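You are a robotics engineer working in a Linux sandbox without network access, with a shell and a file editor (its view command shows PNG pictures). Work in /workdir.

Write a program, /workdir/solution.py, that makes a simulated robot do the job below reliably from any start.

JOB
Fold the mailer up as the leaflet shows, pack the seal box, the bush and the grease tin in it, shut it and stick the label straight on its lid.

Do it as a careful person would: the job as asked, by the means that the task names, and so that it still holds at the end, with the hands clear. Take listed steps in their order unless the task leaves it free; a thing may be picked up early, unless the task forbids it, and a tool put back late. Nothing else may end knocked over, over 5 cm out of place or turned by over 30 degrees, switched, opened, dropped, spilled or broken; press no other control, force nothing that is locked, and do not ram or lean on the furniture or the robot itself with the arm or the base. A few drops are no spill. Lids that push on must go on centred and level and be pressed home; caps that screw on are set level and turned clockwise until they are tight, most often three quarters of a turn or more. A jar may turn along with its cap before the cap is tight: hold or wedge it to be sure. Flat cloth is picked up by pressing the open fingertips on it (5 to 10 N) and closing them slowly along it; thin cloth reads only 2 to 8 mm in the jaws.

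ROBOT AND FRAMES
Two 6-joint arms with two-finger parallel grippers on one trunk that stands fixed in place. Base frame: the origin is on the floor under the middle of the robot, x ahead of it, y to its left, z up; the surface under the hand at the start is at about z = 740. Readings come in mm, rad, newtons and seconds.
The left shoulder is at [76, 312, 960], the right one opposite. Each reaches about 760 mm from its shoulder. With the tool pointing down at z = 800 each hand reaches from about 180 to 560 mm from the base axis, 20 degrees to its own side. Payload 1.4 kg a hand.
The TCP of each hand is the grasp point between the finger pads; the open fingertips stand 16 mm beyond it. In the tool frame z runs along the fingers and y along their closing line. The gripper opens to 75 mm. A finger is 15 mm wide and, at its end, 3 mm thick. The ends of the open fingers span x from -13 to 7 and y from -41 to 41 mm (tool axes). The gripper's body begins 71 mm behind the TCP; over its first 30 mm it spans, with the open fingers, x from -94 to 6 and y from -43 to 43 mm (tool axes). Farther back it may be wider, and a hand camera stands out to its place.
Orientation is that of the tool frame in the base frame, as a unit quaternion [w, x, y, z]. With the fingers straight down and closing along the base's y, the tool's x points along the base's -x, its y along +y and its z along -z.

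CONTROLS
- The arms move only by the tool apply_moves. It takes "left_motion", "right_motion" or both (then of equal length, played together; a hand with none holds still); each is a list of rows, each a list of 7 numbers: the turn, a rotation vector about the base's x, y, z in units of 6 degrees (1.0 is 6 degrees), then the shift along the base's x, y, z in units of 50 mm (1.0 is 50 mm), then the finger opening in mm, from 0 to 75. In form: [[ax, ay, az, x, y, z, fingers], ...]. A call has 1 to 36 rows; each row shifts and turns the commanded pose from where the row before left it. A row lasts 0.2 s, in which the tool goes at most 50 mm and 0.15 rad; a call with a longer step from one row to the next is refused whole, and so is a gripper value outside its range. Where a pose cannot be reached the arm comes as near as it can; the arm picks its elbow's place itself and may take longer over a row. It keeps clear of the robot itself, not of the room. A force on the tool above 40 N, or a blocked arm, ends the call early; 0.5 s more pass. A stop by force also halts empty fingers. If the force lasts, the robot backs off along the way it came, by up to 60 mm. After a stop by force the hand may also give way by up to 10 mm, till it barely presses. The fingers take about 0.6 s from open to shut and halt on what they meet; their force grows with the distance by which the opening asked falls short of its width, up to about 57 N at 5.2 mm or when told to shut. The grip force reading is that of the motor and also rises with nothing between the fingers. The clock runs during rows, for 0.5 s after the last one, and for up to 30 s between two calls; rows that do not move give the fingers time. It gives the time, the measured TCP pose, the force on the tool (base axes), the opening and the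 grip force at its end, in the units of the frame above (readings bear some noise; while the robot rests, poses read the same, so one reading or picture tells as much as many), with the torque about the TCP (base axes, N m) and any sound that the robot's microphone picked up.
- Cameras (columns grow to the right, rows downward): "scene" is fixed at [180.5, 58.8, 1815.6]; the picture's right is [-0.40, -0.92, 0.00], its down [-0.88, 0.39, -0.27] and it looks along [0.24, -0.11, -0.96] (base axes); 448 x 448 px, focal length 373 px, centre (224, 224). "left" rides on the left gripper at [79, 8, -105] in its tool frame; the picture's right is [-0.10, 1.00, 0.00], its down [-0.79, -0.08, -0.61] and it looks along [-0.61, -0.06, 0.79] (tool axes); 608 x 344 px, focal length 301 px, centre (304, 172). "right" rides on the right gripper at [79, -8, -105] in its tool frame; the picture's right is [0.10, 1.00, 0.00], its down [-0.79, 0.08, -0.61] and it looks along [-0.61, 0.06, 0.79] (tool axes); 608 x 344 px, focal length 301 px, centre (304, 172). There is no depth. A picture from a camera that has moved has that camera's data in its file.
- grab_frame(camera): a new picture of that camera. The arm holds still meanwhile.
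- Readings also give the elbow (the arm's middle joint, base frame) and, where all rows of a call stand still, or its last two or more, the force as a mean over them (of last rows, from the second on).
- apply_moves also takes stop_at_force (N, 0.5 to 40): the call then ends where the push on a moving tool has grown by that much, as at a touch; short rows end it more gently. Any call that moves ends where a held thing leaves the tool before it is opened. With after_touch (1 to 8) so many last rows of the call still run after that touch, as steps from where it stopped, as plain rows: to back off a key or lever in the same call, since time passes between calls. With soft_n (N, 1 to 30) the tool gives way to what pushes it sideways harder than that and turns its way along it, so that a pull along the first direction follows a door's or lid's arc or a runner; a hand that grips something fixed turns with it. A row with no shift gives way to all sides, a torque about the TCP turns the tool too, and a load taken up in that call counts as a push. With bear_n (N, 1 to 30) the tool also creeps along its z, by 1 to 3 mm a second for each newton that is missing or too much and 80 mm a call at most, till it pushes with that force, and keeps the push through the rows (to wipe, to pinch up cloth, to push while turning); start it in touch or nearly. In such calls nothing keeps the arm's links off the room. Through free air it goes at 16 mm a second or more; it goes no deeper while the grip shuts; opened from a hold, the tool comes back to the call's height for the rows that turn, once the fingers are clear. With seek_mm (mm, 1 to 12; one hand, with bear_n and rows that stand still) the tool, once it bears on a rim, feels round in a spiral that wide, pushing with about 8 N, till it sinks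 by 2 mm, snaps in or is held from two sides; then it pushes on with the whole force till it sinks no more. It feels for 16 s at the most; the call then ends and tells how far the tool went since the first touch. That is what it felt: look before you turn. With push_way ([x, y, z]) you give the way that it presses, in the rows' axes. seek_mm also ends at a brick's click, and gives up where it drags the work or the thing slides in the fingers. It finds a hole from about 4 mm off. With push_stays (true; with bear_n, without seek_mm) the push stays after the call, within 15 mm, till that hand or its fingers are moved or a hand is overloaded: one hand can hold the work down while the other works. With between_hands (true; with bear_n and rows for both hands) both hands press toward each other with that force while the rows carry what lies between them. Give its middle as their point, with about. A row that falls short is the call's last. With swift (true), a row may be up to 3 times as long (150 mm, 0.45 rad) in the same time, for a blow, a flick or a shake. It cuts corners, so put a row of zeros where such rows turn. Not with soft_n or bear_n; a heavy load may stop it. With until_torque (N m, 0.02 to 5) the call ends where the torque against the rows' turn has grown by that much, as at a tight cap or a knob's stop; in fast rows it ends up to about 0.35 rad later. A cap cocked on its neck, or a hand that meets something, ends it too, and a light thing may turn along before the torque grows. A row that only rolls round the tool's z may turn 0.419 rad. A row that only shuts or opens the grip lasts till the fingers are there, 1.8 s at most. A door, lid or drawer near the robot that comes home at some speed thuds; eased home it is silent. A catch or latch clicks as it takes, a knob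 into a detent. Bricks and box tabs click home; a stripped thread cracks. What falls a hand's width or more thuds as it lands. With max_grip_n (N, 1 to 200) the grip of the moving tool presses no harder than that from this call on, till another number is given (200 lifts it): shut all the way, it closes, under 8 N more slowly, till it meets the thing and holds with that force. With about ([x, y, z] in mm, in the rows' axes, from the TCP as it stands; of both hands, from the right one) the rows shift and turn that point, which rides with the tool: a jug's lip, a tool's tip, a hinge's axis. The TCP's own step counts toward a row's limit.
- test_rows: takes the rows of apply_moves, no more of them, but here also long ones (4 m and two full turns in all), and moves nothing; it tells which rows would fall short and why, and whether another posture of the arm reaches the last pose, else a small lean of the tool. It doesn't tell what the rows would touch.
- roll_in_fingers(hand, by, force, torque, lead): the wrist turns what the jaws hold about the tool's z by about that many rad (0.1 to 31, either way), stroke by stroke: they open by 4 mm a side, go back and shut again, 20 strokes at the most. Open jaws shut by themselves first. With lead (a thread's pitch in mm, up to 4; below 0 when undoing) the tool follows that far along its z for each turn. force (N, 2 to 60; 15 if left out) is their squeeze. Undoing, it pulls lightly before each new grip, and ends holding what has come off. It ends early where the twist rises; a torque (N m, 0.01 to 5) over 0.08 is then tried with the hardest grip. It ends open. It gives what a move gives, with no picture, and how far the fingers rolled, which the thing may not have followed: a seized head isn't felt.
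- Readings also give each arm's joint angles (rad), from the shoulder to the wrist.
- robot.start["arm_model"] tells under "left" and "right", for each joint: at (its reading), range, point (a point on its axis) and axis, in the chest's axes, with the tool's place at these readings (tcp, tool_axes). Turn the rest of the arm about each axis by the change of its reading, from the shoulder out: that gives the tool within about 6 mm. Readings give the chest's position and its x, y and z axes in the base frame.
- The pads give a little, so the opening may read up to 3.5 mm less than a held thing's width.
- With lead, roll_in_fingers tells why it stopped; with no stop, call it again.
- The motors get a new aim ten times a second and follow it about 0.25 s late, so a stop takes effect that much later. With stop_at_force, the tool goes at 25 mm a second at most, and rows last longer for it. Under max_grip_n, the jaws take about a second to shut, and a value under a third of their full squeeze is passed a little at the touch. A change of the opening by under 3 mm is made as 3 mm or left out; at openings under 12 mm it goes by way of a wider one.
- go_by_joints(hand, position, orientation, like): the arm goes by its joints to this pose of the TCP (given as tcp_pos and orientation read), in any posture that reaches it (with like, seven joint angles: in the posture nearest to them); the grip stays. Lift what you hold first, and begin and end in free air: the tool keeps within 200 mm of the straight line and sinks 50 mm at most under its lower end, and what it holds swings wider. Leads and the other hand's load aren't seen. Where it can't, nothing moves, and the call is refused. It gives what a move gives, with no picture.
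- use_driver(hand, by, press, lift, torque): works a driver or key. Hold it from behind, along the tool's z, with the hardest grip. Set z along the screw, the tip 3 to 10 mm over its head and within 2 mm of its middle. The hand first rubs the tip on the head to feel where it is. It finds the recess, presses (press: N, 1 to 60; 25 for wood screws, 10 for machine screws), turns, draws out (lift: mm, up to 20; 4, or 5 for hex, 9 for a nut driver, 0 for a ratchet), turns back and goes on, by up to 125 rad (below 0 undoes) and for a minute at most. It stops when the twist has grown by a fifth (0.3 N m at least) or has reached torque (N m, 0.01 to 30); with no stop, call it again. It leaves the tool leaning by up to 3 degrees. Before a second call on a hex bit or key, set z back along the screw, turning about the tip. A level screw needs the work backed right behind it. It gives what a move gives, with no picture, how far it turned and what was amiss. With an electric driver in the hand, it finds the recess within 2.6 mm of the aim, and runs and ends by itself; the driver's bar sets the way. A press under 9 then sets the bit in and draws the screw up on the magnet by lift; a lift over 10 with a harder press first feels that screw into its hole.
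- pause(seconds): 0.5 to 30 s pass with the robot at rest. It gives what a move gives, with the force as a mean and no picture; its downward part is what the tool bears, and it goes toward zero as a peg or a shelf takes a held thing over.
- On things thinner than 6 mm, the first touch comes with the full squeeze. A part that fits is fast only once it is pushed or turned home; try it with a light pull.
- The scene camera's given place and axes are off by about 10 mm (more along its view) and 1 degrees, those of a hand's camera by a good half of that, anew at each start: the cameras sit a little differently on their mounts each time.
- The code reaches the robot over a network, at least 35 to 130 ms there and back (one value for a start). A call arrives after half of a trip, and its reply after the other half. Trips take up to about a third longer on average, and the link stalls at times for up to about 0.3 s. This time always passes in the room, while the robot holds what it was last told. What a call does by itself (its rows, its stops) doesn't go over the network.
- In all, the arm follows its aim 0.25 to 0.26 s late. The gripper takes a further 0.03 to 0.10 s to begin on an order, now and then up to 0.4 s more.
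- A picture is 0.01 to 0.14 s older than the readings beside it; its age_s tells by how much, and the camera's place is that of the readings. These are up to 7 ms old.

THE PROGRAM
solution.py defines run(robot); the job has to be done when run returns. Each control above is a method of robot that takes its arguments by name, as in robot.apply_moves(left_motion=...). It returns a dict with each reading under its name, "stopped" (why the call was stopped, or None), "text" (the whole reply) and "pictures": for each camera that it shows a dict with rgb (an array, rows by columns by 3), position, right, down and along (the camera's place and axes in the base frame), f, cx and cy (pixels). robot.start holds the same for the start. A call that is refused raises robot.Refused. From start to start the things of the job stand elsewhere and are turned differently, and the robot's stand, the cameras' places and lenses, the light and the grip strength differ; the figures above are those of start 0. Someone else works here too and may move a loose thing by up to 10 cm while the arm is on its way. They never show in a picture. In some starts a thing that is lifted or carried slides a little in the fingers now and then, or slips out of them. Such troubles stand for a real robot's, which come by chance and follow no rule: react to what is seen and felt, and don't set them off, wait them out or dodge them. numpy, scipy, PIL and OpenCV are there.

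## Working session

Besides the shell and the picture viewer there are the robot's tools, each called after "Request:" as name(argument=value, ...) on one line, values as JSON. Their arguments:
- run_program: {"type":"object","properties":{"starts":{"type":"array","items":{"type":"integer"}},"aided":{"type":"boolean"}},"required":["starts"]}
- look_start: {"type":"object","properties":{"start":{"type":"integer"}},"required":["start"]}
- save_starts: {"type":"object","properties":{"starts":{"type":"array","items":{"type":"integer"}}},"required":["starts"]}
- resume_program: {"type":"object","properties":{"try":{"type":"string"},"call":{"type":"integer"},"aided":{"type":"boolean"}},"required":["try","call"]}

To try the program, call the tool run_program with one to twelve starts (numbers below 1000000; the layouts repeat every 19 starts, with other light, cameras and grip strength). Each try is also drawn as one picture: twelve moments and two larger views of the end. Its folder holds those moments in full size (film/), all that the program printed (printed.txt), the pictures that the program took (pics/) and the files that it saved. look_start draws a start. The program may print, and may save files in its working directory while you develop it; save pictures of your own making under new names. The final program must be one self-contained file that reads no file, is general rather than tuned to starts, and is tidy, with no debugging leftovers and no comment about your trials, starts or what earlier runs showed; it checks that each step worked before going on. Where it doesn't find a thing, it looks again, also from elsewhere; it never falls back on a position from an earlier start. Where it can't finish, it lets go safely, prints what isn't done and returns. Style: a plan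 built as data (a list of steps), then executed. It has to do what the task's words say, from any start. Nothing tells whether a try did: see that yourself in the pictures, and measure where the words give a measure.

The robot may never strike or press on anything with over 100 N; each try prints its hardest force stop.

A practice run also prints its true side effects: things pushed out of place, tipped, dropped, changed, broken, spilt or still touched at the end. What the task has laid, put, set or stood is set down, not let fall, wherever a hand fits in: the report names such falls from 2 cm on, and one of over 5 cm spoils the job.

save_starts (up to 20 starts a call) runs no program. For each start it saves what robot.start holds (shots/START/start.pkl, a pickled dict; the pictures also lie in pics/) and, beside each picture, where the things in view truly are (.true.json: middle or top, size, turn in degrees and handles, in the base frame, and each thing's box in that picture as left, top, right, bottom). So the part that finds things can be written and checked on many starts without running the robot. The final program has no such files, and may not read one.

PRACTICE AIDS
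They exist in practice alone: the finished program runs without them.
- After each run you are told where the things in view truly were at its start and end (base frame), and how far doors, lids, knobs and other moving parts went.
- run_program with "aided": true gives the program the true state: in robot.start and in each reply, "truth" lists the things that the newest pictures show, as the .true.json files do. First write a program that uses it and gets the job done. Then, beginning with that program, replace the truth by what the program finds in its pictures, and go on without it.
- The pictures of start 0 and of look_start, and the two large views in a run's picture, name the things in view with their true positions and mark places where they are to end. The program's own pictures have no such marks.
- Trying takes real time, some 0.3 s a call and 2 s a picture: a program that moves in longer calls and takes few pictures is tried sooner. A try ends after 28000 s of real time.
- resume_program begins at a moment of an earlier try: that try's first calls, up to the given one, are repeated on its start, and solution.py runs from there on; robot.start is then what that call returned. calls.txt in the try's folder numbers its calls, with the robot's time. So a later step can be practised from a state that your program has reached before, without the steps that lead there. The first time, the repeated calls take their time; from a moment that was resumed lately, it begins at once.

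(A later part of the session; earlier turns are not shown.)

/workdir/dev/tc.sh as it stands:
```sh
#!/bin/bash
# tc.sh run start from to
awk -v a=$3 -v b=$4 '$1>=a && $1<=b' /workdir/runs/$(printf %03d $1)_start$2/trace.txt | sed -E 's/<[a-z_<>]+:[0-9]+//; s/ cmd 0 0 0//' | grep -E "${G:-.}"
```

```bash
cd /workdir; cat dev/src/4_fold.py
```

```text
# ---------------------------------------------------------------- moves on the card

def landing(way, height=45):
    """Waypoints that come down on `way` from above and then exert its force."""
    return [raised(way, height), raised(way, 10), raised(way, 0, 6), way._replace(pace=6)]


def hold(cell, side, u, v, head=0, lean=30, grip=60, force=15):
    """Holds the card down on the table with two fingertips."""
    point = (u, v, CARD + 7 * abs(sind(lean)))
    cell.move({side: landing(cell.side(side).way(point, attitude(head, lean), grip, force=-UP * force), 60)})


def let_go(cell, *sides, height=60):
    cell.move({side: [raised(cell.arms[side].goal, 0), raised(cell.arms[side].goal, height)] for side in sides})


# Where an edge of the blank is pinched, the hand's heading there, and which finger is the outer one.
FRONT_EDGE, BACK_EDGE = ((50, -112.5), 3, 1), ((96, 110.3), -6, -1)


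def bend_up(cell, side, edge, head, finger, tilt):
    """One finger pins the card behind a crease while the other, pressed on its edge, lifts that."""
    head += finger * (0, 3, -3)[len(cell.failures) % 3]
    arm, frame, axes = cell.arms[side], cell.side(side), attitude(head, 3, 2.5 * finger)
    out, pinch = axes[:, 1] * finger, abs(edge[1]) - 61
    middle = vec(*edge, 2.4) + out * (3.5 - 37.5)
    cell.move({side: [raised(frame.way(middle, axes, 75), 60), raised(frame.way(middle, axes, 75), 24, 20)]}, still=1)
    frame = cell.aim(side)
    press = frame.way(middle, axes, 75, force=-25 * UP)
    press = press._replace(load=np.r_[press.load[:3], np.cross(frame.turn @ -out * 0.018, press.load[:3])])
    cell.move({side: landing(press)[1:]}, still=1, grip_force=15)
    cell.move({side: [press._replace(grip=pinch)]})
    pin = middle + UP - out * 35
    ways = [frame.way(pin, attitude(head, 3, -angle * finger), arm.width, -finger, -25 * UP, 9 if angle else 0.8)
            for angle in np.linspace(0, tilt, 5)]
    cell.move({side: [way._replace(grip=pinch) for way in ways]}, still=5)
    loose = ways[-1]._replace(grip=75, load=0.55 * ways[-1].load)
    clear = frame.way(pin + 14 * UP, attitude(head, 3, -0.8 * tilt * finger), 75, -finger, pace=15)
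    cell.move({side: [loose] * 2 + [raised(loose, 0, 9), clear, raised(clear, 60)]}, grip_force=200)


def radial(angle):
    """The way out along the back wall at this angle, and the way in which it folds further."""
    return vec(0, cosd(angle), sind(angle)), vec(0, -sind(angle), cosd(angle))


def lift_back_wall(cell, side, peak=108):
    """Raises the back wall and lid by a finger's pad, slid under a wing like a spatula."""
    frame, start = cell.side(side), cell.mailer.folds["back wall"]

    def spatula(angle, depth=28, drop=0, push=0):
        axes = rx(np.interp(angle, (45, 108), (0, 45))) @ attitude(-90, 12, -58)
        out, on = radial(angle)
        point = vec(129, 54, 1.5) + 112 * out - drop * on + depth * axes[:, 2]
        return frame.way(point, axes, 75, -1, on * push, 12)

    hold(cell, -side, 64, -22, lean=35, grip=40, force=18)
    entry = spatula(start, -25, 12)
    cell.move({side: [raised(entry, 50), entry, spatula(start, 25, 8)]})
    cell.move({side: [spatula(angle, min(56, 28 + 1.5 * (angle - start)), push=min(1.5, (angle - start) / 15))
                      for angle in np.linspace(start, peak, 12)]})
    cell.move({side: [spatula(angle, 56) for angle in np.linspace(peak, 45, 8)] + [spatula(45, -30, 12)]})
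    cell.move({side: [frame.shifted(cell.arms[side].goal, 30, -60, 30)]})
    let_go(cell, -side)


def blend(angle, table):
    """The tool's attitude at this angle, from rows of angle, head, lean and tilt."""
    angles, *columns = zip(*table)
    return attitude(*(np.interp(angle, angles, column) for column in columns))


def behind(point, inward, axes, gap=0):
    """Where the shut fingers' end is when it stands `gap` off the card's outer face at `point`."""
    return point - inward * (gap + CARD / 2 + np.abs(inward @ axes[:, :2]) @ (7, 3))


def sweep(cell, side, pusher, start, end, push, most, step=14):
    """Pushes a flap round, raising or easing the push by what the soft arm is behind or ahead."""
    angle, last, stalls = start, start, 0
    while stalls < 3:
        goal = min(end, max(last, angle + step))
        cell.move({side: [pusher(a, push=push) for a in np.linspace(last, goal, 3)[1:]]})
        way = pusher(goal, push=1)
        lag = (way.tip - cell.arms[side].pose()[0]) @ unit(way.load[:3]) + 0.4 * push
        angle = goal - lag / ((way.tip - pusher(goal - 1).tip) @ unit(way.load[:3]))
        if goal == end and lag < 2:
            break
        stalls += (goal < last + 2) * (1.5 if push == most else 0.5)
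        last, push = goal, np.clip(push + 0.17 * lag, 0.3, most)
    return angle


def dwell(cell, side, seconds):
    cell.move({side: [cell.arms[side].goal]}, still=int(5 * seconds))


def ease_back(pusher, reached, rest, gap):
    """Waypoints that follow a flap back to where it rests, and leave it."""
    return [pusher(angle) for angle in np.linspace(reached - 6, min(rest, reached - 6), 6)] + [pusher(min(rest, reached - 6), gap)]


def crease_back_wall(cell, side, peak=142):
    """Pushes the leaning back wall and lid over forward, so that they stand upright when let go."""
    frame, start = cell.side(side), cell.mailer.folds["back wall"]

    def pusher(angle, gap=0, push=0):
        axes = attitude(-90, np.interp(angle, (45, 85), (14, 0)), -50)
        out, on = radial(angle)
        if angle < 90:
            point = vec(129, 61 + 17 * cosd(angle), 1.5) + 135 * out + 84 * axes[:, 2]
        else:
            point = vec(65, 61, 1.5) + 81 * out - 2 * on
        return frame.way(point - gap * on, axes, 0, force=on * push, pace=14)

    hold(cell, -side, 178, 0, grip=75, force=20)
    entry = pusher(start, 14)
    outside = frame.shifted(entry, 95, -10, 10)
    cell.move({side: [frame.shifted(outside, 25, -110, 80), raised(outside, 20), outside, entry]})
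    cell.move({side: [pusher(angle, push=(angle - 40) / 40) for angle in np.linspace(start, 110, 9)]})
    reached = sweep(cell, side, pusher, 110, peak, 2.5, 5)
    dwell(cell, side, 14)
    ways = ease_back(pusher, reached, 70, 14)
    cell.move({side: ways + [frame.shifted(ways[-1], 110, 0, 30)]})
    let_go(cell, -side)


def crease_front_wall(cell, side, peak=128, tilt=27):
    """Scoops up the front wall's raised edge with a pad and pushes the wall over, so that it stands when let go."""
    frame, start = cell.side(side), cell.mailer.folds["front wall"]
    bite = np.clip((58.5 * sind(start) - 4) / cosd(tilt), 3, 12)

    def pusher(angle, gap=0, push=0):
        axes = attitude(0, np.interp(angle, (40, 110), (26, 40)), tilt)
        edge, inward = frame.spot("front wall", 40, -112.5, {"front wall": angle})
        edge, out = edge - inward * CARD / 2, vec(0, -cosd(angle), sind(angle))
        slant, depth = max(0, 90 - tilt - angle), np.interp(angle, (15, 35, 63, 100), (bite, bite - 2, bite + 2, 14))
        point = edge + depth * rx(tilt) @ -UP + gap * axes[:, 1] if slant else edge - depth * out - gap * inward
        return frame.way(point * (1, 1, 0) + UP * max(point[2], 4), axes, 30, 1,
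                         push * (inward - out * 0.6 * np.tan(np.radians(slant))), 12)

    hold(cell, -side, 28, 25, -8, 40, 36, 19)
    cell.move({side: [raised(pusher(start, 12), 70), raised(pusher(start, 12), 18, 20)]}, still=1)
    frame = cell.aim(side)
    cell.move({side: [pusher(start, 12)._replace(pace=6), pusher(start)._replace(pace=6), pusher(start, push=3.5)]})
    reached = sweep(cell, side, pusher, start, peak, 3.5, 7)
    dwell(cell, side, 14)
    ways = ease_back(pusher, reached, 72, 10)
    cell.move({side: ways + [raised(ways[-1], 60)]})
    let_go(cell, -side)


EAR_SWEEPS = {"back": (1, [(0, -78, 5, -50), (50, -105, 12, -50), (100, -118, 28, -50), (125, -120, 30, -40), (170, -108, 30, -22)]),
              "front": (-1, [(50, 30, 40, 30), (85, 15, 46, 8), (170, 15, 46, 0)])}


def crease_ear(cell, side, end, peak=170):
    """Pushes an ear round until it nearly lies against its wall, so that it stays square when let go."""
    frame, (sign, attitudes) = cell.side(side), EAR_SWEEPS[end]
    ear, wall = end + " ear", end + " wall"
    start = frame.folds[ear]

    def pusher(angle, gap=0, push=0):
        axes = blend(angle, attitudes)
        standing = np.interp(angle, (start, start + 25, 100, 170), (frame.folds[wall], 83, 83, 62))
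        point, inward = frame.spot(ear, 123, 77 * sign, {ear: angle, wall: standing})
        return frame.way(behind(point, inward, axes, gap), axes, 0, force=inward * push, pace=14)

    hold(cell, -side, 30, 0, 0, 38, 44, 20)
    entry = pusher(start, 12)
    outside = frame.shifted(entry, 32, 0, 5)
    cell.move({side: [frame.shifted(outside, 25, -15 - 15 * sign, 70), outside, entry]})
    reached = sweep(cell, side, pusher, start, peak, 1.2, 4, 22)
    dwell(cell, side, 3)
    ways = ease_back(pusher, reached, 90, 10)
    cell.move({side: ways + [frame.shifted(ways[-1], 25, -10 - 10 * sign, 60)]})
    let_go(cell, -side)


def wall_grasp(frame, wall, grip=0, tilt=0, back=0, push=0, lean=33):
    """The pose that holds the front wall at this angle, with the mailer tipped back by `tilt`."""
    hinge, axes = vec(0, 54, 0), rx(90 - wall - tilt) @ attitude(0, lean)
    point = hinge + rx(-tilt) @ (frame.spot("front wall", 40, -88, {"front wall": wall})[0] - hinge)
    return frame.way(point - back * axes[:, 2], axes, grip, force=-UP * push, pace=40 if back else 12)


def take_front_wall(cell, side):
    frame = cell.side(side)
    wall = frame.folds["front wall"]
    cell.move({side: [wall_grasp(frame, wall, 46, back=60), wall_grasp(frame, wall, 46)]})
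    cell.move({side: [wall_grasp(frame, wall)]}, still=5, grip_force=15)


def hold_front_wall(cell, side):
    take_front_wall(cell, side)
    cell.move({side: [wall_grasp(cell.side(side), 87, push=14)]})


def free_front_wall(cell, side):
    """Stops pressing before it lets go, or the wound-up arm would dive."""
    frame = cell.side(side)
    cell.move({side: [wall_grasp(frame, 87)]})
    cell.move({side: [wall_grasp(frame, 87, 46)] * 4 + [wall_grasp(frame, 87, 46, back=70)]}, grip_force=200)


def press_ears(cell, side, force=18):
    """Stands the front and back walls upright: the fingers' sloping edges press on two ears and draw them in.

    Both cameras then watch the walls while the hand rolls toward the one that lags. They must stay a little
    short of square, or the side wall's top comes to rest on them.
    """
    arm, frame, walls = cell.arms[side], cell.side(side), ["front wall", "back wall"]

    def presser(angles, push=0):
        starts = [frame.folds[wall] for wall in walls]
        first, now = (np.array([frame.spot(wall.replace("wall", "ear"), 126, 100.8 * sign, {wall: angle})[0]
                                for wall, sign, angle in zip(walls, (-1, 1), pair)]) for pair in (starts, angles))
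        grip = now[1, 1] - now[0, 1] - max(4, first[1, 1] - first[0, 1] - 75)
        roll = np.degrees(np.arctan2(now[1, 2] - now[0, 2], now[1, 1] - now[0, 1] + 6))
        return frame.way(now.mean(0) + (-13, 0, 5), rx(roll) @ attitude(180, -46), max(grip, 13), force=-UP * push, pace=6)

    above = presser([frame.folds[wall] for wall in walls])
    cell.travel({side: raised(above, 70)})
    cell.move({side: [raised(above, 25, 20)]}, free=True, still=1)
    frame = cell.aim(side, walls)
    start, told = vec(*(frame.folds[wall] for wall in walls)), vec(84.5, 84.5)
    cell.move({side: [raised(presser(start), 8, 6)]}, free=True)
    cell.move({side: [presser(start)] + [presser(angles, force) for angles in np.linspace(start, told, 8)]})
    if arm.shortfall()[2] > 18:
        raise Trouble("the fingers have missed the ears")
    folds = {name: angle for name, angle in cell.mailer.folds.items() if name.endswith(("ear", "lid"))} | dict(zip(walls, told))
    for _ in range(5):
        folds = {name: angle for name, angle in cell.watch(folds).folds.items() if name in folds}
        seen = vec(*(folds[wall] for wall in walls))
        if 85 < seen.min() and seen.max() < 88.5:
            break
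        told += np.clip(87 - seen, -5, 6)
        cell.move({side: [presser(told, force)]}, still=1)


ROLL_ATTITUDES = [(20, -90, 10, -55), (90, -90, 20, -42), (135, -90, 28, -25), (180, -90, 28, -8), (240, -90, 28, 0)]
UNLATCHED = {"outer wall": 52, "wall top": 42, "inner wall": 62}


def side_pusher(frame):
    """The angle of a side wall's far end, and the poses in which a finger leads it up and over the ears."""
    outer = frame.folds["outer wall"]
    start = outer + frame.folds["wall top"] + frame.folds["inner wall"]

    def pusher(angle, gap=0, push=0):
        axes = blend(angle, ROLL_ATTITUDES)
        up = np.interp(angle, (start, max(start + 93 - outer, 125)), (outer, 92))
        folds = {"outer wall": up, "wall top": (angle - up) / 2, "inner wall": (angle - up) / 2}
        point, inward = frame.spot("inner wall", np.interp(angle, (50, 100), (212.4, 195)), -6, folds)
        point = (point - inward * (CARD / 2 + gap) + axes[:, 2] * np.interp(angle, (45, 100), (14, 0))
                 - axes[:, 1] * np.interp(angle, (45, 135, 200), (5, 3, 0)))
        point[2] = max(point[2] + np.interp(angle, (135, 180), (0, 3)), 3)
        return frame.way(point, axes, np.interp(angle, (110, 175, 200, 235, 270), (0, 70, 70, 33, 10)), 1, inward * push, 14)

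    return max(start, 8), pusher


def clear_wing(cell, side):
    """Pushes a lid wing back, out of the way of the side wall."""
    frame = cell.side(side)
    edge = frame.spot("lid wing", 129, 178, {"back wall": 90})[0]
    near, far = (frame.way((118, v, 116), attitude(-90, 25, -50), 0, pace=15) for v in (edge[1] - 32, 72))
    cell.move({side: [frame.shifted(near, 30, -10, 25, pace=40), near, far, far, frame.shifted(near, 60, 0, 15)]})


def raise_side(cell, side, peak=125):
    """Half raises a side wall: one hand tips the mailer back so that a finger of the other gets under it."""
    frame, holder = cell.side(side), cell.side(-side)
    start, pusher = side_pusher(frame)
    entry, wall = pusher(start), frame.folds["front wall"]
    outside = frame.shifted(entry, 32, 0, 0)
    cell.clicked = False
    take_front_wall(cell, -side)
    if cell.mailer.walled:
        cell.move({-side: [wall_grasp(holder, wall, push=8)]})
        clear_wing(cell, side)
    cell.move({side: [raised(outside, 70), raised(outside, 15)]})
    cell.move({-side: [wall_grasp(holder, wall, tilt=tilt) for tilt in (8, 16)]})
    cell.move({side: [frame.pushing(way, 0, 0, -1.5) for way in (outside, entry)]})
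    cell.move({-side: [wall_grasp(holder, wall, tilt=8), raised(wall_grasp(holder, wall), -5, 8), wall_grasp(holder, 87, push=14)]})
    reached = sweep(cell, side, pusher, start, peak, 1, 4, 20)
    dwell(cell, side, 3)
    ways = ease_back(pusher, reached, 55, 15)
    cell.move({side: ways + [raised(ways[-1], 50)]})
    free_front_wall(cell, -side)


def astride(frame, height, grip, push=0, pace=8):
    return frame.way((87 - max(0, grip / 2 - 5), -6, height), attitude(-90, 28), grip, force=-UP * push, pace=pace)


def roll_side(cell, side):
    """Rolls a side wall, half raised or sprung back from an earlier try, over the ears, and latches it."""
    frame, first = cell.side(side), -side not in cell.mailer.walled
    start, pusher = side_pusher(frame)
    (press_ears if first else hold_front_wall)(cell, -side)
    if first and side not in cell.mailer.walled:
        clear_wing(cell, side)
    if side in cell.mailer.walled:
        over = frame.shifted(astride(frame, 40, 44), 12, 0, 0, pace=12)
        cell.move({side: [raised(over, 60), over]})
    elif frame.folds["wall top"] + frame.folds["inner wall"] > 85:
        ways = [frame.way((91, -6, height), attitude(-90, 28, tilt), grip, -1, (-2.5, 0, -push), 9)
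                for height, tilt, grip, push in ((44, -32, 66, 0), (38, 0, 45, 2), (27, 0, 30, 2))]
        cell.move({side: [frame.shifted(ways[0], 48, 0, 50), frame.shifted(ways[0], 48, 0, 0), *ways]})
    else:
        cell.move({side: [raised(pusher(start, 14), 40), pusher(start, 14)]})
        sweep(cell, side, pusher, start, 215, 1, 4, 20)
        cell.move({side: [pusher(225, push=2), pusher(238, push=1.5)]})
    cell.mailer = cell.mailer.changed(folds={f"{NAME[side]} {name}": angle for name, angle in UNLATCHED.items()})
    latch_side(cell, side, frame)
    (let_go if first else free_front_wall)(cell, -side)
    let_go(cell, side, height=75)


def latch_side(cell, side, frame):
    """Squeezes the inner wall's tabs across the floor, then strokes them down into their slots till they click.

    The strokes leave the wall some play, for a firm grip sets the tabs on the slots' far rims.
    """
    arm, way, grip = cell.arms[side], partial(astride, frame), 9.3
    cell.move({side: [way(14, 28, 5), way(14, 28)]})
    cell.move({side: [way(14, 0)]}, still=5, grip_force=45)
    if 32 < arm.width < 64:
        raise Trouble("the inner wall has not gone over the ears")
    for _ in range(8):
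        if cell.clicked:
            break
        cell.move({side: [way(14, 18)] * 3 + [way(34, 18)]}, grip_force=200)
        cell.move({side: [way(34, grip)] * 5 + [way(16, grip, 8, 4)] * 2 + [way(14, grip)]})
        grip += np.clip(9.45 - arm.width, -0.4, 0.4)
    if cell.clicked:
        cell.mailer = cell.mailer.changed(folds=rolled_in(side))
    wide = frame.way((98, -6, 30), attitude(-90, 28), 75, pace=5)
    cell.move({side: [way(14, 22) if cell.clicked else wide]}, still=2, grip_force=200)
```

```bash
cd /workdir; cat dev/src/9_plan.py; W=200 dev/lg.py 111 92:395:480 93:455:540 | cut -c1-200
```

```text
# ---------------------------------------------------------------- the plan

# A step: its action with the arguments for each way to do it, the angles at which it usually leaves the creases
# that it turns, the test that it has worked, and what to rehearse for it where that is not the action itself.
Step = namedtuple("Step", "title action ways creases check sketch", defaults=(None,))
EITHER, MOST_TRIES = (RIGHT, LEFT), 6


def fold(title, least, creases, action, sides, *arguments):
    """A step that has worked if the first of its creases is seen at `least` degrees or more."""
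    return Step(title, action, [(side, *arguments) for side in sides], creases,
                lambda cell: cell.mailer.folds[next(iter(creases))] >= least)


def ear_step(side, end):
    ear = f"{NAME[side]} {end} ear"
    return fold(f"fold the {ear} in", 78, {ear: 96, end + " wall": 66}, crease_ear, [side], end)


def wall_steps(side):
    outer, top, inner, wing = (f"{NAME[side]} {panel}" for panel in ("outer wall", "wall top", "inner wall", "lid wing"))
    return [fold(f"raise the {outer}", 35, {outer: 50, top: 8, inner: 1, wing: 0, "front wall": 72 if side == RIGHT else 88},
                 raise_side, [side]),
            Step(f"roll the {inner} in", roll_side, [(side,)], {**rolled_in(side), wing: 0, "front wall": 88, "back wall": 88},
                 lambda cell: cell.clicked and side in cell.mailer.walled)]


PLAN = [
    fold("bend the back wall up", 6, {"back wall": 12, "right back ear": 2, "left back ear": 2},
         bend_up, EITHER, *BACK_EDGE, 35),
    fold("lift the back wall", 32, {"back wall": 40, "right lid wing": 5, "left lid wing": 5}, lift_back_wall, EITHER[::-1]),
    fold("crease the back wall", 55, {"back wall": 78}, crease_back_wall, EITHER[::-1]),
    fold("bend the front wall up", 6, {"front wall": 11}, bend_up, EITHER, *FRONT_EDGE, 26),
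    fold("bend the front wall further", 14, {"front wall": 17}, bend_up, EITHER, *FRONT_EDGE, 26),
    fold("crease the front wall", 55, {"front wall": 78}, crease_front_wall, EITHER),
    *(ear_step(side, end) for side in EITHER for end in ("back", "front")),
    *wall_steps(RIGHT),
    *wall_steps(LEFT),
    *(Step(f"pack the {name}", pack, [(name,)], {}, partial(packed, name=name), put_in) for name in PARTS),
    *(fold(f"fold the {name} lid wing in", 80, {name + " lid wing": 90}, crease_wing, [side])
      for side, name in NAME.items()),
    fold("fold the tuck flap in", 60, {"tuck flap": 68, "lid": -14}, crease_tuck, EITHER),
    Step("shut the lid", shut_lid, [(RIGHT,), (LEFT,)], {"lid": 90, "tuck flap": 89}, lid_shut),
    Step("lay the label on the lid", bring_label, [()], {}, partial(labelled, most_shift=40, most_turn=20), sketch_label),
    Step("press the label on straight", smooth_label, [()], {}, partial(labelled, most_shift=15, most_turn=6)),
]


def back_off(cell):
    """Puts back a part that is held, lets go of the card, and draws the hands clear."""
    if cell.held_part:
        side, name, grasp = cell.held_part
        cell.travel({side: raised(grasp._replace(grip=0), 40)})
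        set_down(cell, side, grasp, 30)
        cell.parts[name] = vec(*grasp.tip[:2], np.degrees(np.arctan2(grasp.axes[1, 0], grasp.axes[0, 0])))
    for side, arm in cell.arms.items():
        loose = Way(*arm.pose(), 0 if cell.holds(side) else min(arm.width + 18, 75), pace=15)
        retreats = [loose._replace(tip=withdrawn(loose, back).tip + (ahead, -side * out, up)) for back, ahead, out, up
                    in ((45, 0, 0, 45), (20, 10, 0, 70), (0, 30, 0, 70), (0, 30, 0, 30), (0, 10, 50, 50))]
        if loose.tip[2] < TABLE + 190:
            retreat = max(retreats, key=lambda way: min(arm.room(way), cell.arms_gap({side: way}) - 22, 8))
            for ways in [loose._replace(grip=arm.goal.grip)], [loose] * 4, [retreat]:
                with suppress(Trouble):
                    cell.move({side: ways}, grip_force=200 if ways[0].grip > arm.width else None)


@contextmanager
def recovering(cell, title):
    """Reports trouble within, or a fit that has found too little to go by, and backs off."""
    try:
        yield
    except (Trouble, ValueError) as trouble:
        print(f"{title}: {trouble}")
        back_off(cell)


def look_round(cell):
    """Calibrates the arms, finds the job's things and maps the table; from other poses again if that fails."""
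    for variant in range(3):
        with recovering(cell, "look round"):
            views = calibrate(cell, variant)
            label, parts = spot_label(views), {name: spot_part(name, views) for name in PARTS}
            for name, place in ("label", label), *parts.items():
                if place is None:
                    raise Trouble(f"the {name} is not to be seen")
            loose = np.concatenate([cell.mailer.surface(10)[:, :2]] + [part_rim(*part) for part in parts.items()])
            cell.label, cell.parts, cell.table = label, parts, Table(views, loose, label)
            return
    raise Trouble("the things of the job have not all been found")


def attempt(cell, steps):
    """Does the first of these steps and tells whether it has worked. If not, the way and place are noted."""
    step, arguments = steps[0], steps[0].ways[0]
    with recovering(cell, step.title):
        arguments = make_room(cell, steps)
        step.action(cell, *arguments)
    place = cell.mailer.place
    for _ in range(3):
        with recovering(cell, step.title):
            cell.look(step.creases)
            if step.check(cell):
                return True
            cell.failures.append((arguments, place))
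            return False
    raise Trouble(f"it is not to be seen how the try to {step.title} went")


def carry_out(cell, plan, done):
    """Goes through the plan, adding to `done`. A step that fails is tried again, after those before it if need be."""
    failures = defaultdict(list)
    while len(done) < len(plan):
        step = plan[len(done)]
        cell.failures = failures[step.title]
        if step.creases and step.check(cell) or attempt(cell, plan[len(done):]):
            done.append(step)
        elif len(cell.failures) == MOST_TRIES:
            raise Trouble(f"{MOST_TRIES} tries to {step.title} have failed")
        elif done and set(list(done[-1].creases)[:1]) & set(step.creases) and not done[-1].check(cell):
            done.pop()


def run(robot):
    cell, done = Cell(robot), []
    try:
        look_round(cell)
        rehearse(cell, PLAN)
        carry_out(cell, PLAN, done)
    except Exception as trouble:
        print(f"Stopped: {trouble}. Not done: {'; '.join(step.title for step in PLAN[len(done):])}.")
        with suppress(Trouble):
            back_off(cell)
    with suppress(Trouble):
        cell.park(RIGHT, LEFT)
#### 92 
396 at [452 38 -89] err [0 0 0] sh 0.91 fw=/87 bw=/87 rfe=90/90 rbe=90/90 rlw=-1/-1 row=90/90 rwt=80/82 riw=99/98 lbe=88/87
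=396 t=807 roll right inner wall in ok
397 go (-1,) [46]
426 at [452 32 -90] err [0 0 0] sh 0.89 fw=/88 llw=-2/-1 low=50/50 lwt=5/8 liw=1/1
=426 t=864 raise left outer wall ok
427 go (-1,) [71]
!! 444 [stopped in row 12 (left hand): held thing left tool
!! 453 [stopped in row 8 (left hand): held thing left tool
!! 458 [stopped in row 3 (left hand): held thing left tool
478 at [450 15 -90] err [0 0 0] sh 0.77 fw=/88 bw=/88 lfe=/89 lbe=/94 llw=-2/-2 low=23/37 lwt=57/42 liw=2/54 BAD
=478 t=966 roll left inner wall in FAILED
479 go (-1,) [71]
#### 93 
457 at [410 211 -87] err [-3 -1 0] sh 0.91 fw=/87 bw=/87 rfe=90/90 rbe=90/90 rlw=-1/0 row=90/90 rwt=80/82 riw=99/98 lfe=85/84
=457 t=902 roll right inner wall in ok
457 slide [416 202 -89] [462 65 -90]
470 at [457 77 -87] err [-3 1 0] sh 0.92 fw=87/87 bw=88/87
471 go (-1,) [35]
496 at [457 74 -87] err [-1 -2 0] sh 0.9 fw=/88 lfe=92/89 llw=-2/-1 low=49/49 lwt=6/8 liw=1/0
=496 t=981 raise left outer wall ok
497 go (-1,) [65]
539 at [460 74 -87] err [-2 -1 0] sh 0.8 fw=/87 bw=/88 lfe=88/84 lbe=93/93 llw=-2/-2 low=24/37 lwt=4/42 liw=-1/66 BAD
=539 t=1069 roll left inner wall in FAILED
540 go (-1,) [65]
```

```bash
cd /workdir; dev/tc.sh 111 92 427 470 | cut -c1-230; echo; dev/tc.sh 111 93 497 530 | cut -c1-230
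```

```text
427 travel:11 R at 150 -85 216 err 0 1 1 F 1 -2 -1 w 75 g 0
427 travel:11 L at -151 -84 215 err -1 2 0 F -1 -2 -1 w 75 g 0
428 take_front_wall:3 R at 39 -56 36 err -1 -1 0 F 0 0 0 w 46 g 0
429 take_front_wall:4 R at 38 -54 35 err -2 1 0 F 0 1 2 w 3 g 18
430 hold_front_wall:2 R at 40 -57 33 err 0 -1 -3 cmd 0 0 -14 F -2 0 -20 w 3 g 18
431 roll_side:15 r at 40 -56 33 err 0 -1 -3 cmd 0 0 -14 F -1 -1 -17 w 3 g 18
431 roll_side:15 L at -170 -1 90 err -2 2 11 F 4 3 -6 w 0 g 39
432 sweep:5 r at 40 -56 33 err 0 -1 -3 cmd 0 0 -14 F 0 0 -18 w 3 g 19
432 sweep:5 L at -123 0 115 err 6 4 17 cmd 1 0 0 F 1 -2 -4 w 0 g 39
433 sweep:5 r at 40 -56 32 err 0 0 -3 cmd 0 0 -14 F -2 0 -20 w 3 g 18
433 sweep:5 L at -86 0 119 err 9 5 17 F 0 0 -4 w 0 g 39
434 sweep:5 r at 40 -56 32 err 0 -1 -3 cmd 0 0 -14 F -1 0 -19 w 3 g 18
434 sweep:5 L at -76 -2 101 err -1 1 9 F 1 1 -3 w 20 g 1
435 sweep:5 r at 40 -56 32 err 0 -1 -3 cmd 0 0 -14 F -1 0 -19 w 3 g 18
435 sweep:5 L at -74 -3 95 err 1 0 6 cmd 1 0 -1 F 2 1 0 w 26 g 0
436 sweep:5 r at 40 -56 32 err 0 -1 -3 cmd 0 0 -14 F -1 1 -18 w 3 g 19
436 sweep:5 L at -75 -6 79 err 0 -4 -4 cmd 1 0 -2 F 0 0 0 w 37 g 0
437 sweep:5 r at 40 -56 32 err 0 -1 -3 cmd 0 0 -14 F -1 0 -18 w 3 g 18
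437 sweep:5 L at -84 -9 61 err -5 -6 -8 cmd 0 0 -2 F 1 1 0 w 64 g 0
438 sweep:5 r at 40 -56 32 err 0 -1 -3 cmd 0 0 -14 F -1 1 -17 w 3 g 18
438 sweep:5 L at -85 -6 51 err -5 -2 2 F 1 1 -3 w 65 g 0
439 sweep:5 r at 40 -56 33 err 0 -1 -3 cmd 0 0 -14 F -1 0 -16 w 3 g 18
439 sweep:5 L at -86 -6 51 err -8 0 7 F 2 2 -6 w 54 g 1
440 roll_side:17 r at 40 -56 32 err 0 -1 -3 cmd 0 0 -14 F 0 1 -17 w 3 g 18
440 roll_side:17 L at -100 -4 49 err -23 2 15 cmd -1 0 -1 F 4 3 -11 w 31 g 2
441 latch_side:6 r at 40 -56 32 err 0 -1 -3 cmd 0 0 -14 F 0 2 -19 w 3 g 17
441 latch_side:6 L at -129 -3 18 err -51 3 4 F 7 -1 -6 w 29 g 5
442 latch_side:7 r at 41 -56 32 err 1 -1 -3 cmd 0 0 -14 F -2 1 -19 w 3 g 18
442 latch_side:7 L at -129 -3 32 err -42 3 18 F 9 3 -14 w 11 g 38
443 latch_side:13 r at 41 -56 32 err 1 -1 -3 cmd 0 0 -14 F -2 0 -17 w 3 g 18
443 latch_side:13 L at -114 -2 43 err -31 4 9 F 4 -1 -6 w 18 g 3
444 latch_side:14 r at 38 -54 36 err -2 2 0 cmd 0 0 -14 F -2 0 -2 w 3 g 18
444 latch_side:14 L at -149 0 9 err -62 6 -5 F 1 0 -1 w 9 g 0
446 press_anew:11 R at 50 -58 31 err 10 -2 -4 cmd 0 0 -14 F -4 0 -22 w 3 g 18
446 press_anew:11 L at -130 -4 6 err -43 2 -10 cmd 0 0 -5 F 9 -4 -2 w 10 g 4
447 latch_side:14 r at 50 -58 31 err 10 -2 -4 cmd 0 0 -14 F -3 0 -19 w 3 g 18
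447 latch_side:14 L at -130 -3 9 err -43 3 -5 F 7 -3 -1 w 10 g 4
448 latch_side:13 r at 50 -58 31 err 10 -2 -4 cmd 0 0 -14 F -2 -1 -22 w 3 g 18
448 latch_side:13 L at -119 -4 33 err -36 2 -1 F 8 -2 -3 w 18 g 3
449 latch_side:14 r at 50 -58 31 err 10 -3 -4 cmd 0 0 -14 F -3 2 -21 w 3 g 18
449 latch_side:14 L at -130 -4 5 err -43 2 -9 F 8 0 -1 w 10 g 4
450 latch_side:13 r at 50 -58 31 err 10 -3 -4 cmd 0 0 -14 F -4 0 -21 w 3 g 18
450 latch_side:13 L at -118 -5 34 err -35 1 0 F 6 -1 -3 w 19 g 3
451 latch_side:14 r at 50 -58 31 err 10 -2 -4 cmd 0 0 -14 F -4 1 -22 w 3 g 18
451 latch_side:14 L at -130 -8 5 err -43 -2 -9 F 8 -3 -1 w 9 g 3
452 latch_side:13 r at 50 -58 31 err 10 -2 -4 cmd 0 0 -14 F -3 0 -20 w 3 g 17
452 latch_side:13 L at -119 -8 32 err -36 -2 -2 F 6 -1 -2 w 18 g 3
453 latch_side:14 r at 49 -57 34 err 9 -1 -1 cmd 0 0 -14 F -1 0 1 w 3 g 18
453 latch_side:14 L at -138 -7 19 err -51 -1 5 F 0 0 0 w 9 g 0
455 press_anew:11 R at 52 -59 31 err 12 -3 -4 cmd 0 0 -14 F -5 2 -21 w 3 g 18
455 press_anew:11 L at -127 -8 15 err -40 -2 -8 cmd 0 0 -5 F 9 -1 -4 w 10 g 4
456 latch_side:14 r at 52 -59 31 err 12 -3 -4 cmd 0 0 -14 F -5 2 -21 w 3 g 18
456 latch_side:14 L at -127 -8 5 err -40 -2 -9 F 8 -1 -2 w 9 g 2
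457 latch_side:13 r at 52 -59 31 err 12 -3 -4 cmd 0 0 -14 F -4 2 -22 w 3 g 18
457 latch_side:13 L at -118 -8 30 err -35 -2 -4 F 6 -1 -2 w 19 g 3
458 latch_side:14 r at 50 -57 34 err 10 -1 -1 cmd 0 0 -14 F 0 0 -1 w 3 g 18
458 latch_side:14 L at -130 -10 32 err -43 -4 18 F -1 0 -1 w 9 g 0
460 press_anew:11 R at 53 -58 31 err 13 -2 -4 cmd 0 0 -14 F -6 1 -22 w 3 g 18
460 press_anew:11 L at -120 -9 32 err -33 -3 -2 F 7 1 -4 w 9 g 3
461 latch_side:14 r at 53 -58 31 err 13 -2 -4 cmd 0 0 -14 F -5 2 -22 w 3 g 18
461 latch_side:14 L at -127 -9 6 err -40 -3 -8 F 8 1 0 w 9 g 2
462 latch_side:13 r at 53 -58 31 err 13 -2 -5 cmd 0 0 -14 F -5 1 -23 w 3 g 18
462 latch_side:13 L at -116 -9 33 err -33 -3 -1 F 7 0 -4 w 18 g 3
463 latch_side:14 r at 53 -58 31 err 13 -2 -5 cmd 0 0 -14 F -5 2 -22 w 3 g 18
463 latch_side:14 L at -127 -9 5 err -40 -3 -9 F 7 2 -1 w 10 g 3
464 latch_side:13 r at 53 -58 31 err 13 -2 -5 cmd 0 0 -14 F -5 2 -22 w 3 g 18
464 latch_side:13 L at -117 -9 30 err -34 -3 -4 F 6 0 -2 w 18 g 3
465 latch_side:14 r at 53 -58 30 err 13 -3 -5 cmd 0 0 -14 F -5 2 -22 w 3 g 18
465 latch_side:14 L at -127 -9 6 err -40 -3 -8 F 5 -1 0 w 9 g 3
466 latch_side:13 r at 53 -58 30 err 13 -3 -5 cmd 0 0 -14 F -4 2 -23 w 3 g 18
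466 latch_side:13 L at -117 -10 29 err -34 -4 -5 F 5 0 -2 w 19 g 3
467 latch_side:14 r at 53 -58 30 err 13 -3 -5 cmd 0 0 -14 F -5 2 -23 w 3 g 18
467 latch_side:14 L at -126 -10 5 err -39 -4 -9 F 7 1 -1 w 10 g 3
468 latch_side:19 r at 53 -58 30 err 13 -3 -5 cmd 0 0 -14 F -4 2 -22 w 3 g 18
468 latch_side:19 L at -96 -5 29 err 2 1 -1 F -1 -1 0 w 75 g 0
469 free_front_wall:3 R at 48 -58 33 err 8 -3 -3 F -3 1 -2 w 3 g 17
470 free_front_wall:4 R at 81 -60 91 err 3 -1 -3 F 1 -3 0 w 46 g 0

497 travel:11 R at 150 -84 215 err 0 1 0 F 1 -2 -1 w 75 g 0
497 travel:11 L at -150 -84 215 err 0 1 0 F 1 -3 -1 w 75 g 0
498 take_front_wall:3 R at 40 -56 35 err 0 -1 -1 F -2 3 0 w 46 g 0
499 take_front_wall:4 R at 39 -54 35 err -1 1 0 F -1 0 -1 w 3 g 20
500 hold_front_wall:2 R at 41 -58 30 err 1 -3 -5 cmd 0 0 -14 F 2 1 -16 w 3 g 18
501 roll_side:15 r at 41 -58 30 err 1 -3 -5 cmd 0 0 -14 F 1 -3 -14 w 3 g 18
501 roll_side:15 L at -179 0 86 err -8 3 9 F 5 1 -6 w 0 g 45
502 sweep:5 r at 41 -58 30 err 1 -3 -5 cmd 0 0 -14 F 0 0 -16 w 3 g 18
502 sweep:5 L at -127 -7 98 err 5 -3 1 cmd 1 0 0 F 0 -1 0 w 0 g 45
503 sweep:5 r at 41 -58 30 err 1 -3 -5 cmd 0 0 -14 F 1 -1 -17 w 3 g 18
503 sweep:5 L at -101 -7 100 err 2 -2 -1 F -1 -2 1 w 0 g 45
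504 sweep:5 r at 41 -58 30 err 1 -3 -5 cmd 0 0 -14 F 1 1 -17 w 3 g 18
504 sweep:5 L at -78 -6 94 err 1 -2 -2 F 0 -2 0 w 12 g 0
505 sweep:5 r at 41 -58 30 err 1 -3 -5 cmd 0 0 -14 F 0 0 -16 w 3 g 17
505 sweep:5 L at -75 -4 83 err 0 -1 -2 F -1 -1 -1 w 36 g 0
506 sweep:5 r at 41 -58 30 err 1 -3 -5 cmd 0 0 -14 F 0 0 -16 w 3 g 18
506 sweep:5 L at -79 -5 71 err -1 -2 -1 F 0 -1 0 w 59 g 0
507 sweep:5 r at 41 -58 30 err 1 -3 -5 cmd 0 0 -14 F 0 -1 -17 w 3 g 18
507 sweep:5 L at -82 -6 59 err -2 -2 -1 F 0 -1 0 w 70 g 0
508 sweep:5 r at 41 -58 30 err 1 -3 -5 cmd 0 0 -14 F 1 0 -16 w 3 g 18
508 sweep:5 L at -81 -6 46 err -2 -1 -1 F 0 1 1 w 60 g 0
509 sweep:5 r at 41 -58 30 err 1 -3 -5 cmd 0 0 -14 F 0 0 -16 w 3 g 17
509 sweep:5 L at -79 -5 44 err -1 0 -1 F 1 0 0 w 54 g 0
510 roll_side:17 r at 41 -59 30 err 1 -3 -5 cmd 0 0 -14 F 0 -1 -16 w 3 g 17
510 roll_side:17 L at -86 -10 28 err -10 -4 -5 cmd -1 0 -1 F 0 0 -1 w 31 g 0
511 latch_side:6 r at 41 -58 30 err 1 -3 -5 cmd 0 0 -14 F 1 0 -15 w 3 g 18
511 latch_side:6 L at -85 -12 9 err -7 -6 -5 F 1 2 0 w 28 g 0
512 latch_side:7 r at 41 -58 30 err 1 -3 -5 cmd 0 0 -14 F 1 0 -16 w 3 g 18
512 latch_side:7 L at -88 -6 13 err -1 0 -1 F 0 0 -3 w 2 g 59
513 latch_side:13 r at 41 -58 30 err 1 -3 -5 cmd 0 0 -14 F 0 0 -18 w 3 g 18
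513 latch_side:13 L at -84 -6 33 err -1 0 -1 F 0 0 0 w 18 g 0
514 latch_side:14 r at 41 -58 30 err 1 -3 -5 cmd 0 0 -14 F 0 0 -17 w 3 g 17
514 latch_side:14 L at -89 -13 9 err -2 -7 -5 F 0 0 1 w 10 g 0
515 latch_side:13 r at 41 -58 30 err 1 -3 -5 cmd 0 0 -14 F -1 -1 -18 w 3 g 18
515 latch_side:13 L at -84 -8 32 err -1 -2 -2 F 1 0 1 w 18 g 0
516 latch_side:14 r at 41 -59 30 err 1 -3 -5 cmd 0 0 -14 F 0 0 -18 w 3 g 18
516 latch_side:14 L at -89 -12 8 err -2 -6 -6 F -1 0 1 w 8 g 0
517 latch_side:13 r at 41 -59 30 err 1 -3 -5 cmd 0 0 -14 F 0 -1 -16 w 3 g 17
517 latch_side:13 L at -83 -6 32 err 0 0 -2 F 1 -1 1 w 18 g 0
518 latch_side:14 r at 41 -59 30 err 1 -3 -5 cmd 0 0 -14 F 0 0 -18 w 3 g 17
518 latch_side:14 L at -87 -12 11 err 0 -6 -3 F 1 2 -1 w 10 g 0
519 latch_side:13 r at 41 -59 30 err 1 -3 -5 cmd 0 0 -14 F 0 -1 -18 w 3 g 17
519 latch_side:13 L at -82 -5 33 err 1 1 -1 F 1 0 0 w 18 g 0
520 latch_side:14 r at 41 -59 30 err 1 -3 -5 cmd 0 0 -14 F 0 0 -17 w 3 g 17
520 latch_side:14 L at -89 -13 8 err -2 -7 -6 F 1 1 1 w 8 g 0
521 latch_side:13 r at 41 -59 30 err 1 -3 -5 cmd 0 0 -14 F 1 -1 -17 w 3 g 17
521 latch_side:13 L at -82 -7 34 err 1 -1 0 F 0 0 0 w 18 g 0
522 latch_side:14 r at 41 -59 30 err 1 -3 -5 cmd 0 0 -14 F 0 0 -18 w 3 g 18
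522 latch_side:14 L at -88 -11 9 err -1 -5 -5 F 0 0 0 w 8 g 0
523 latch_side:13 r at 41 -59 30 err 1 -3 -5 cmd 0 0 -14 F 0 -1 -17 w 3 g 18
523 latch_side:13 L at -83 -7 34 err 0 -1 0 F 0 -1 0 w 18 g 0
524 latch_side:14 r at 41 -59 30 err 1 -3 -5 cmd 0 0 -14 F -1 -1 -17 w 3 g 18
524 latch_side:14 L at -88 -12 9 err -1 -6 -5 F 0 0 0 w 9 g 0
525 latch_side:13 r at 41 -59 30 err 1 -3 -5 cmd 0 0 -14 F 1 -1 -17 w 3 g 18
525 latch_side:13 L at -82 -6 35 err 1 0 1 F 0 2 0 w 18 g 0
526 latch_side:14 r at 41 -59 30 err 1 -3 -5 cmd 0 0 -14 F -1 -1 -17 w 3 g 18
526 latch_side:14 L at -87 -12 9 err 0 -6 -5 F -1 1 0 w 10 g 0
527 latch_side:13 r at 41 -59 30 err 1 -3 -5 cmd 0 0 -14 F 0 -1 -17 w 3 g 18
527 latch_side:13 L at -83 -6 35 err 0 0 1 F 0 1 1 w 17 g 0
528 latch_side:14 r at 41 -59 30 err 1 -3 -5 cmd 0 0 -14 F -1 0 -18 w 3 g 18
528 latch_side:14 L at -90 -12 8 err -3 -6 -6 F -2 -2 1 w 9 g 0
529 latch_side:19 r at 41 -59 30 err 1 -3 -5 cmd 0 0 -14 F 0 0 -16 w 3 g 18
529 latch_side:19 L at -97 -6 30 err 1 0 0 F -1 0 1 w 75 g 0
530 free_front_wall:3 R at 38 -56 35 err -2 0 0 F -1 1 0 w 3 g 17
```

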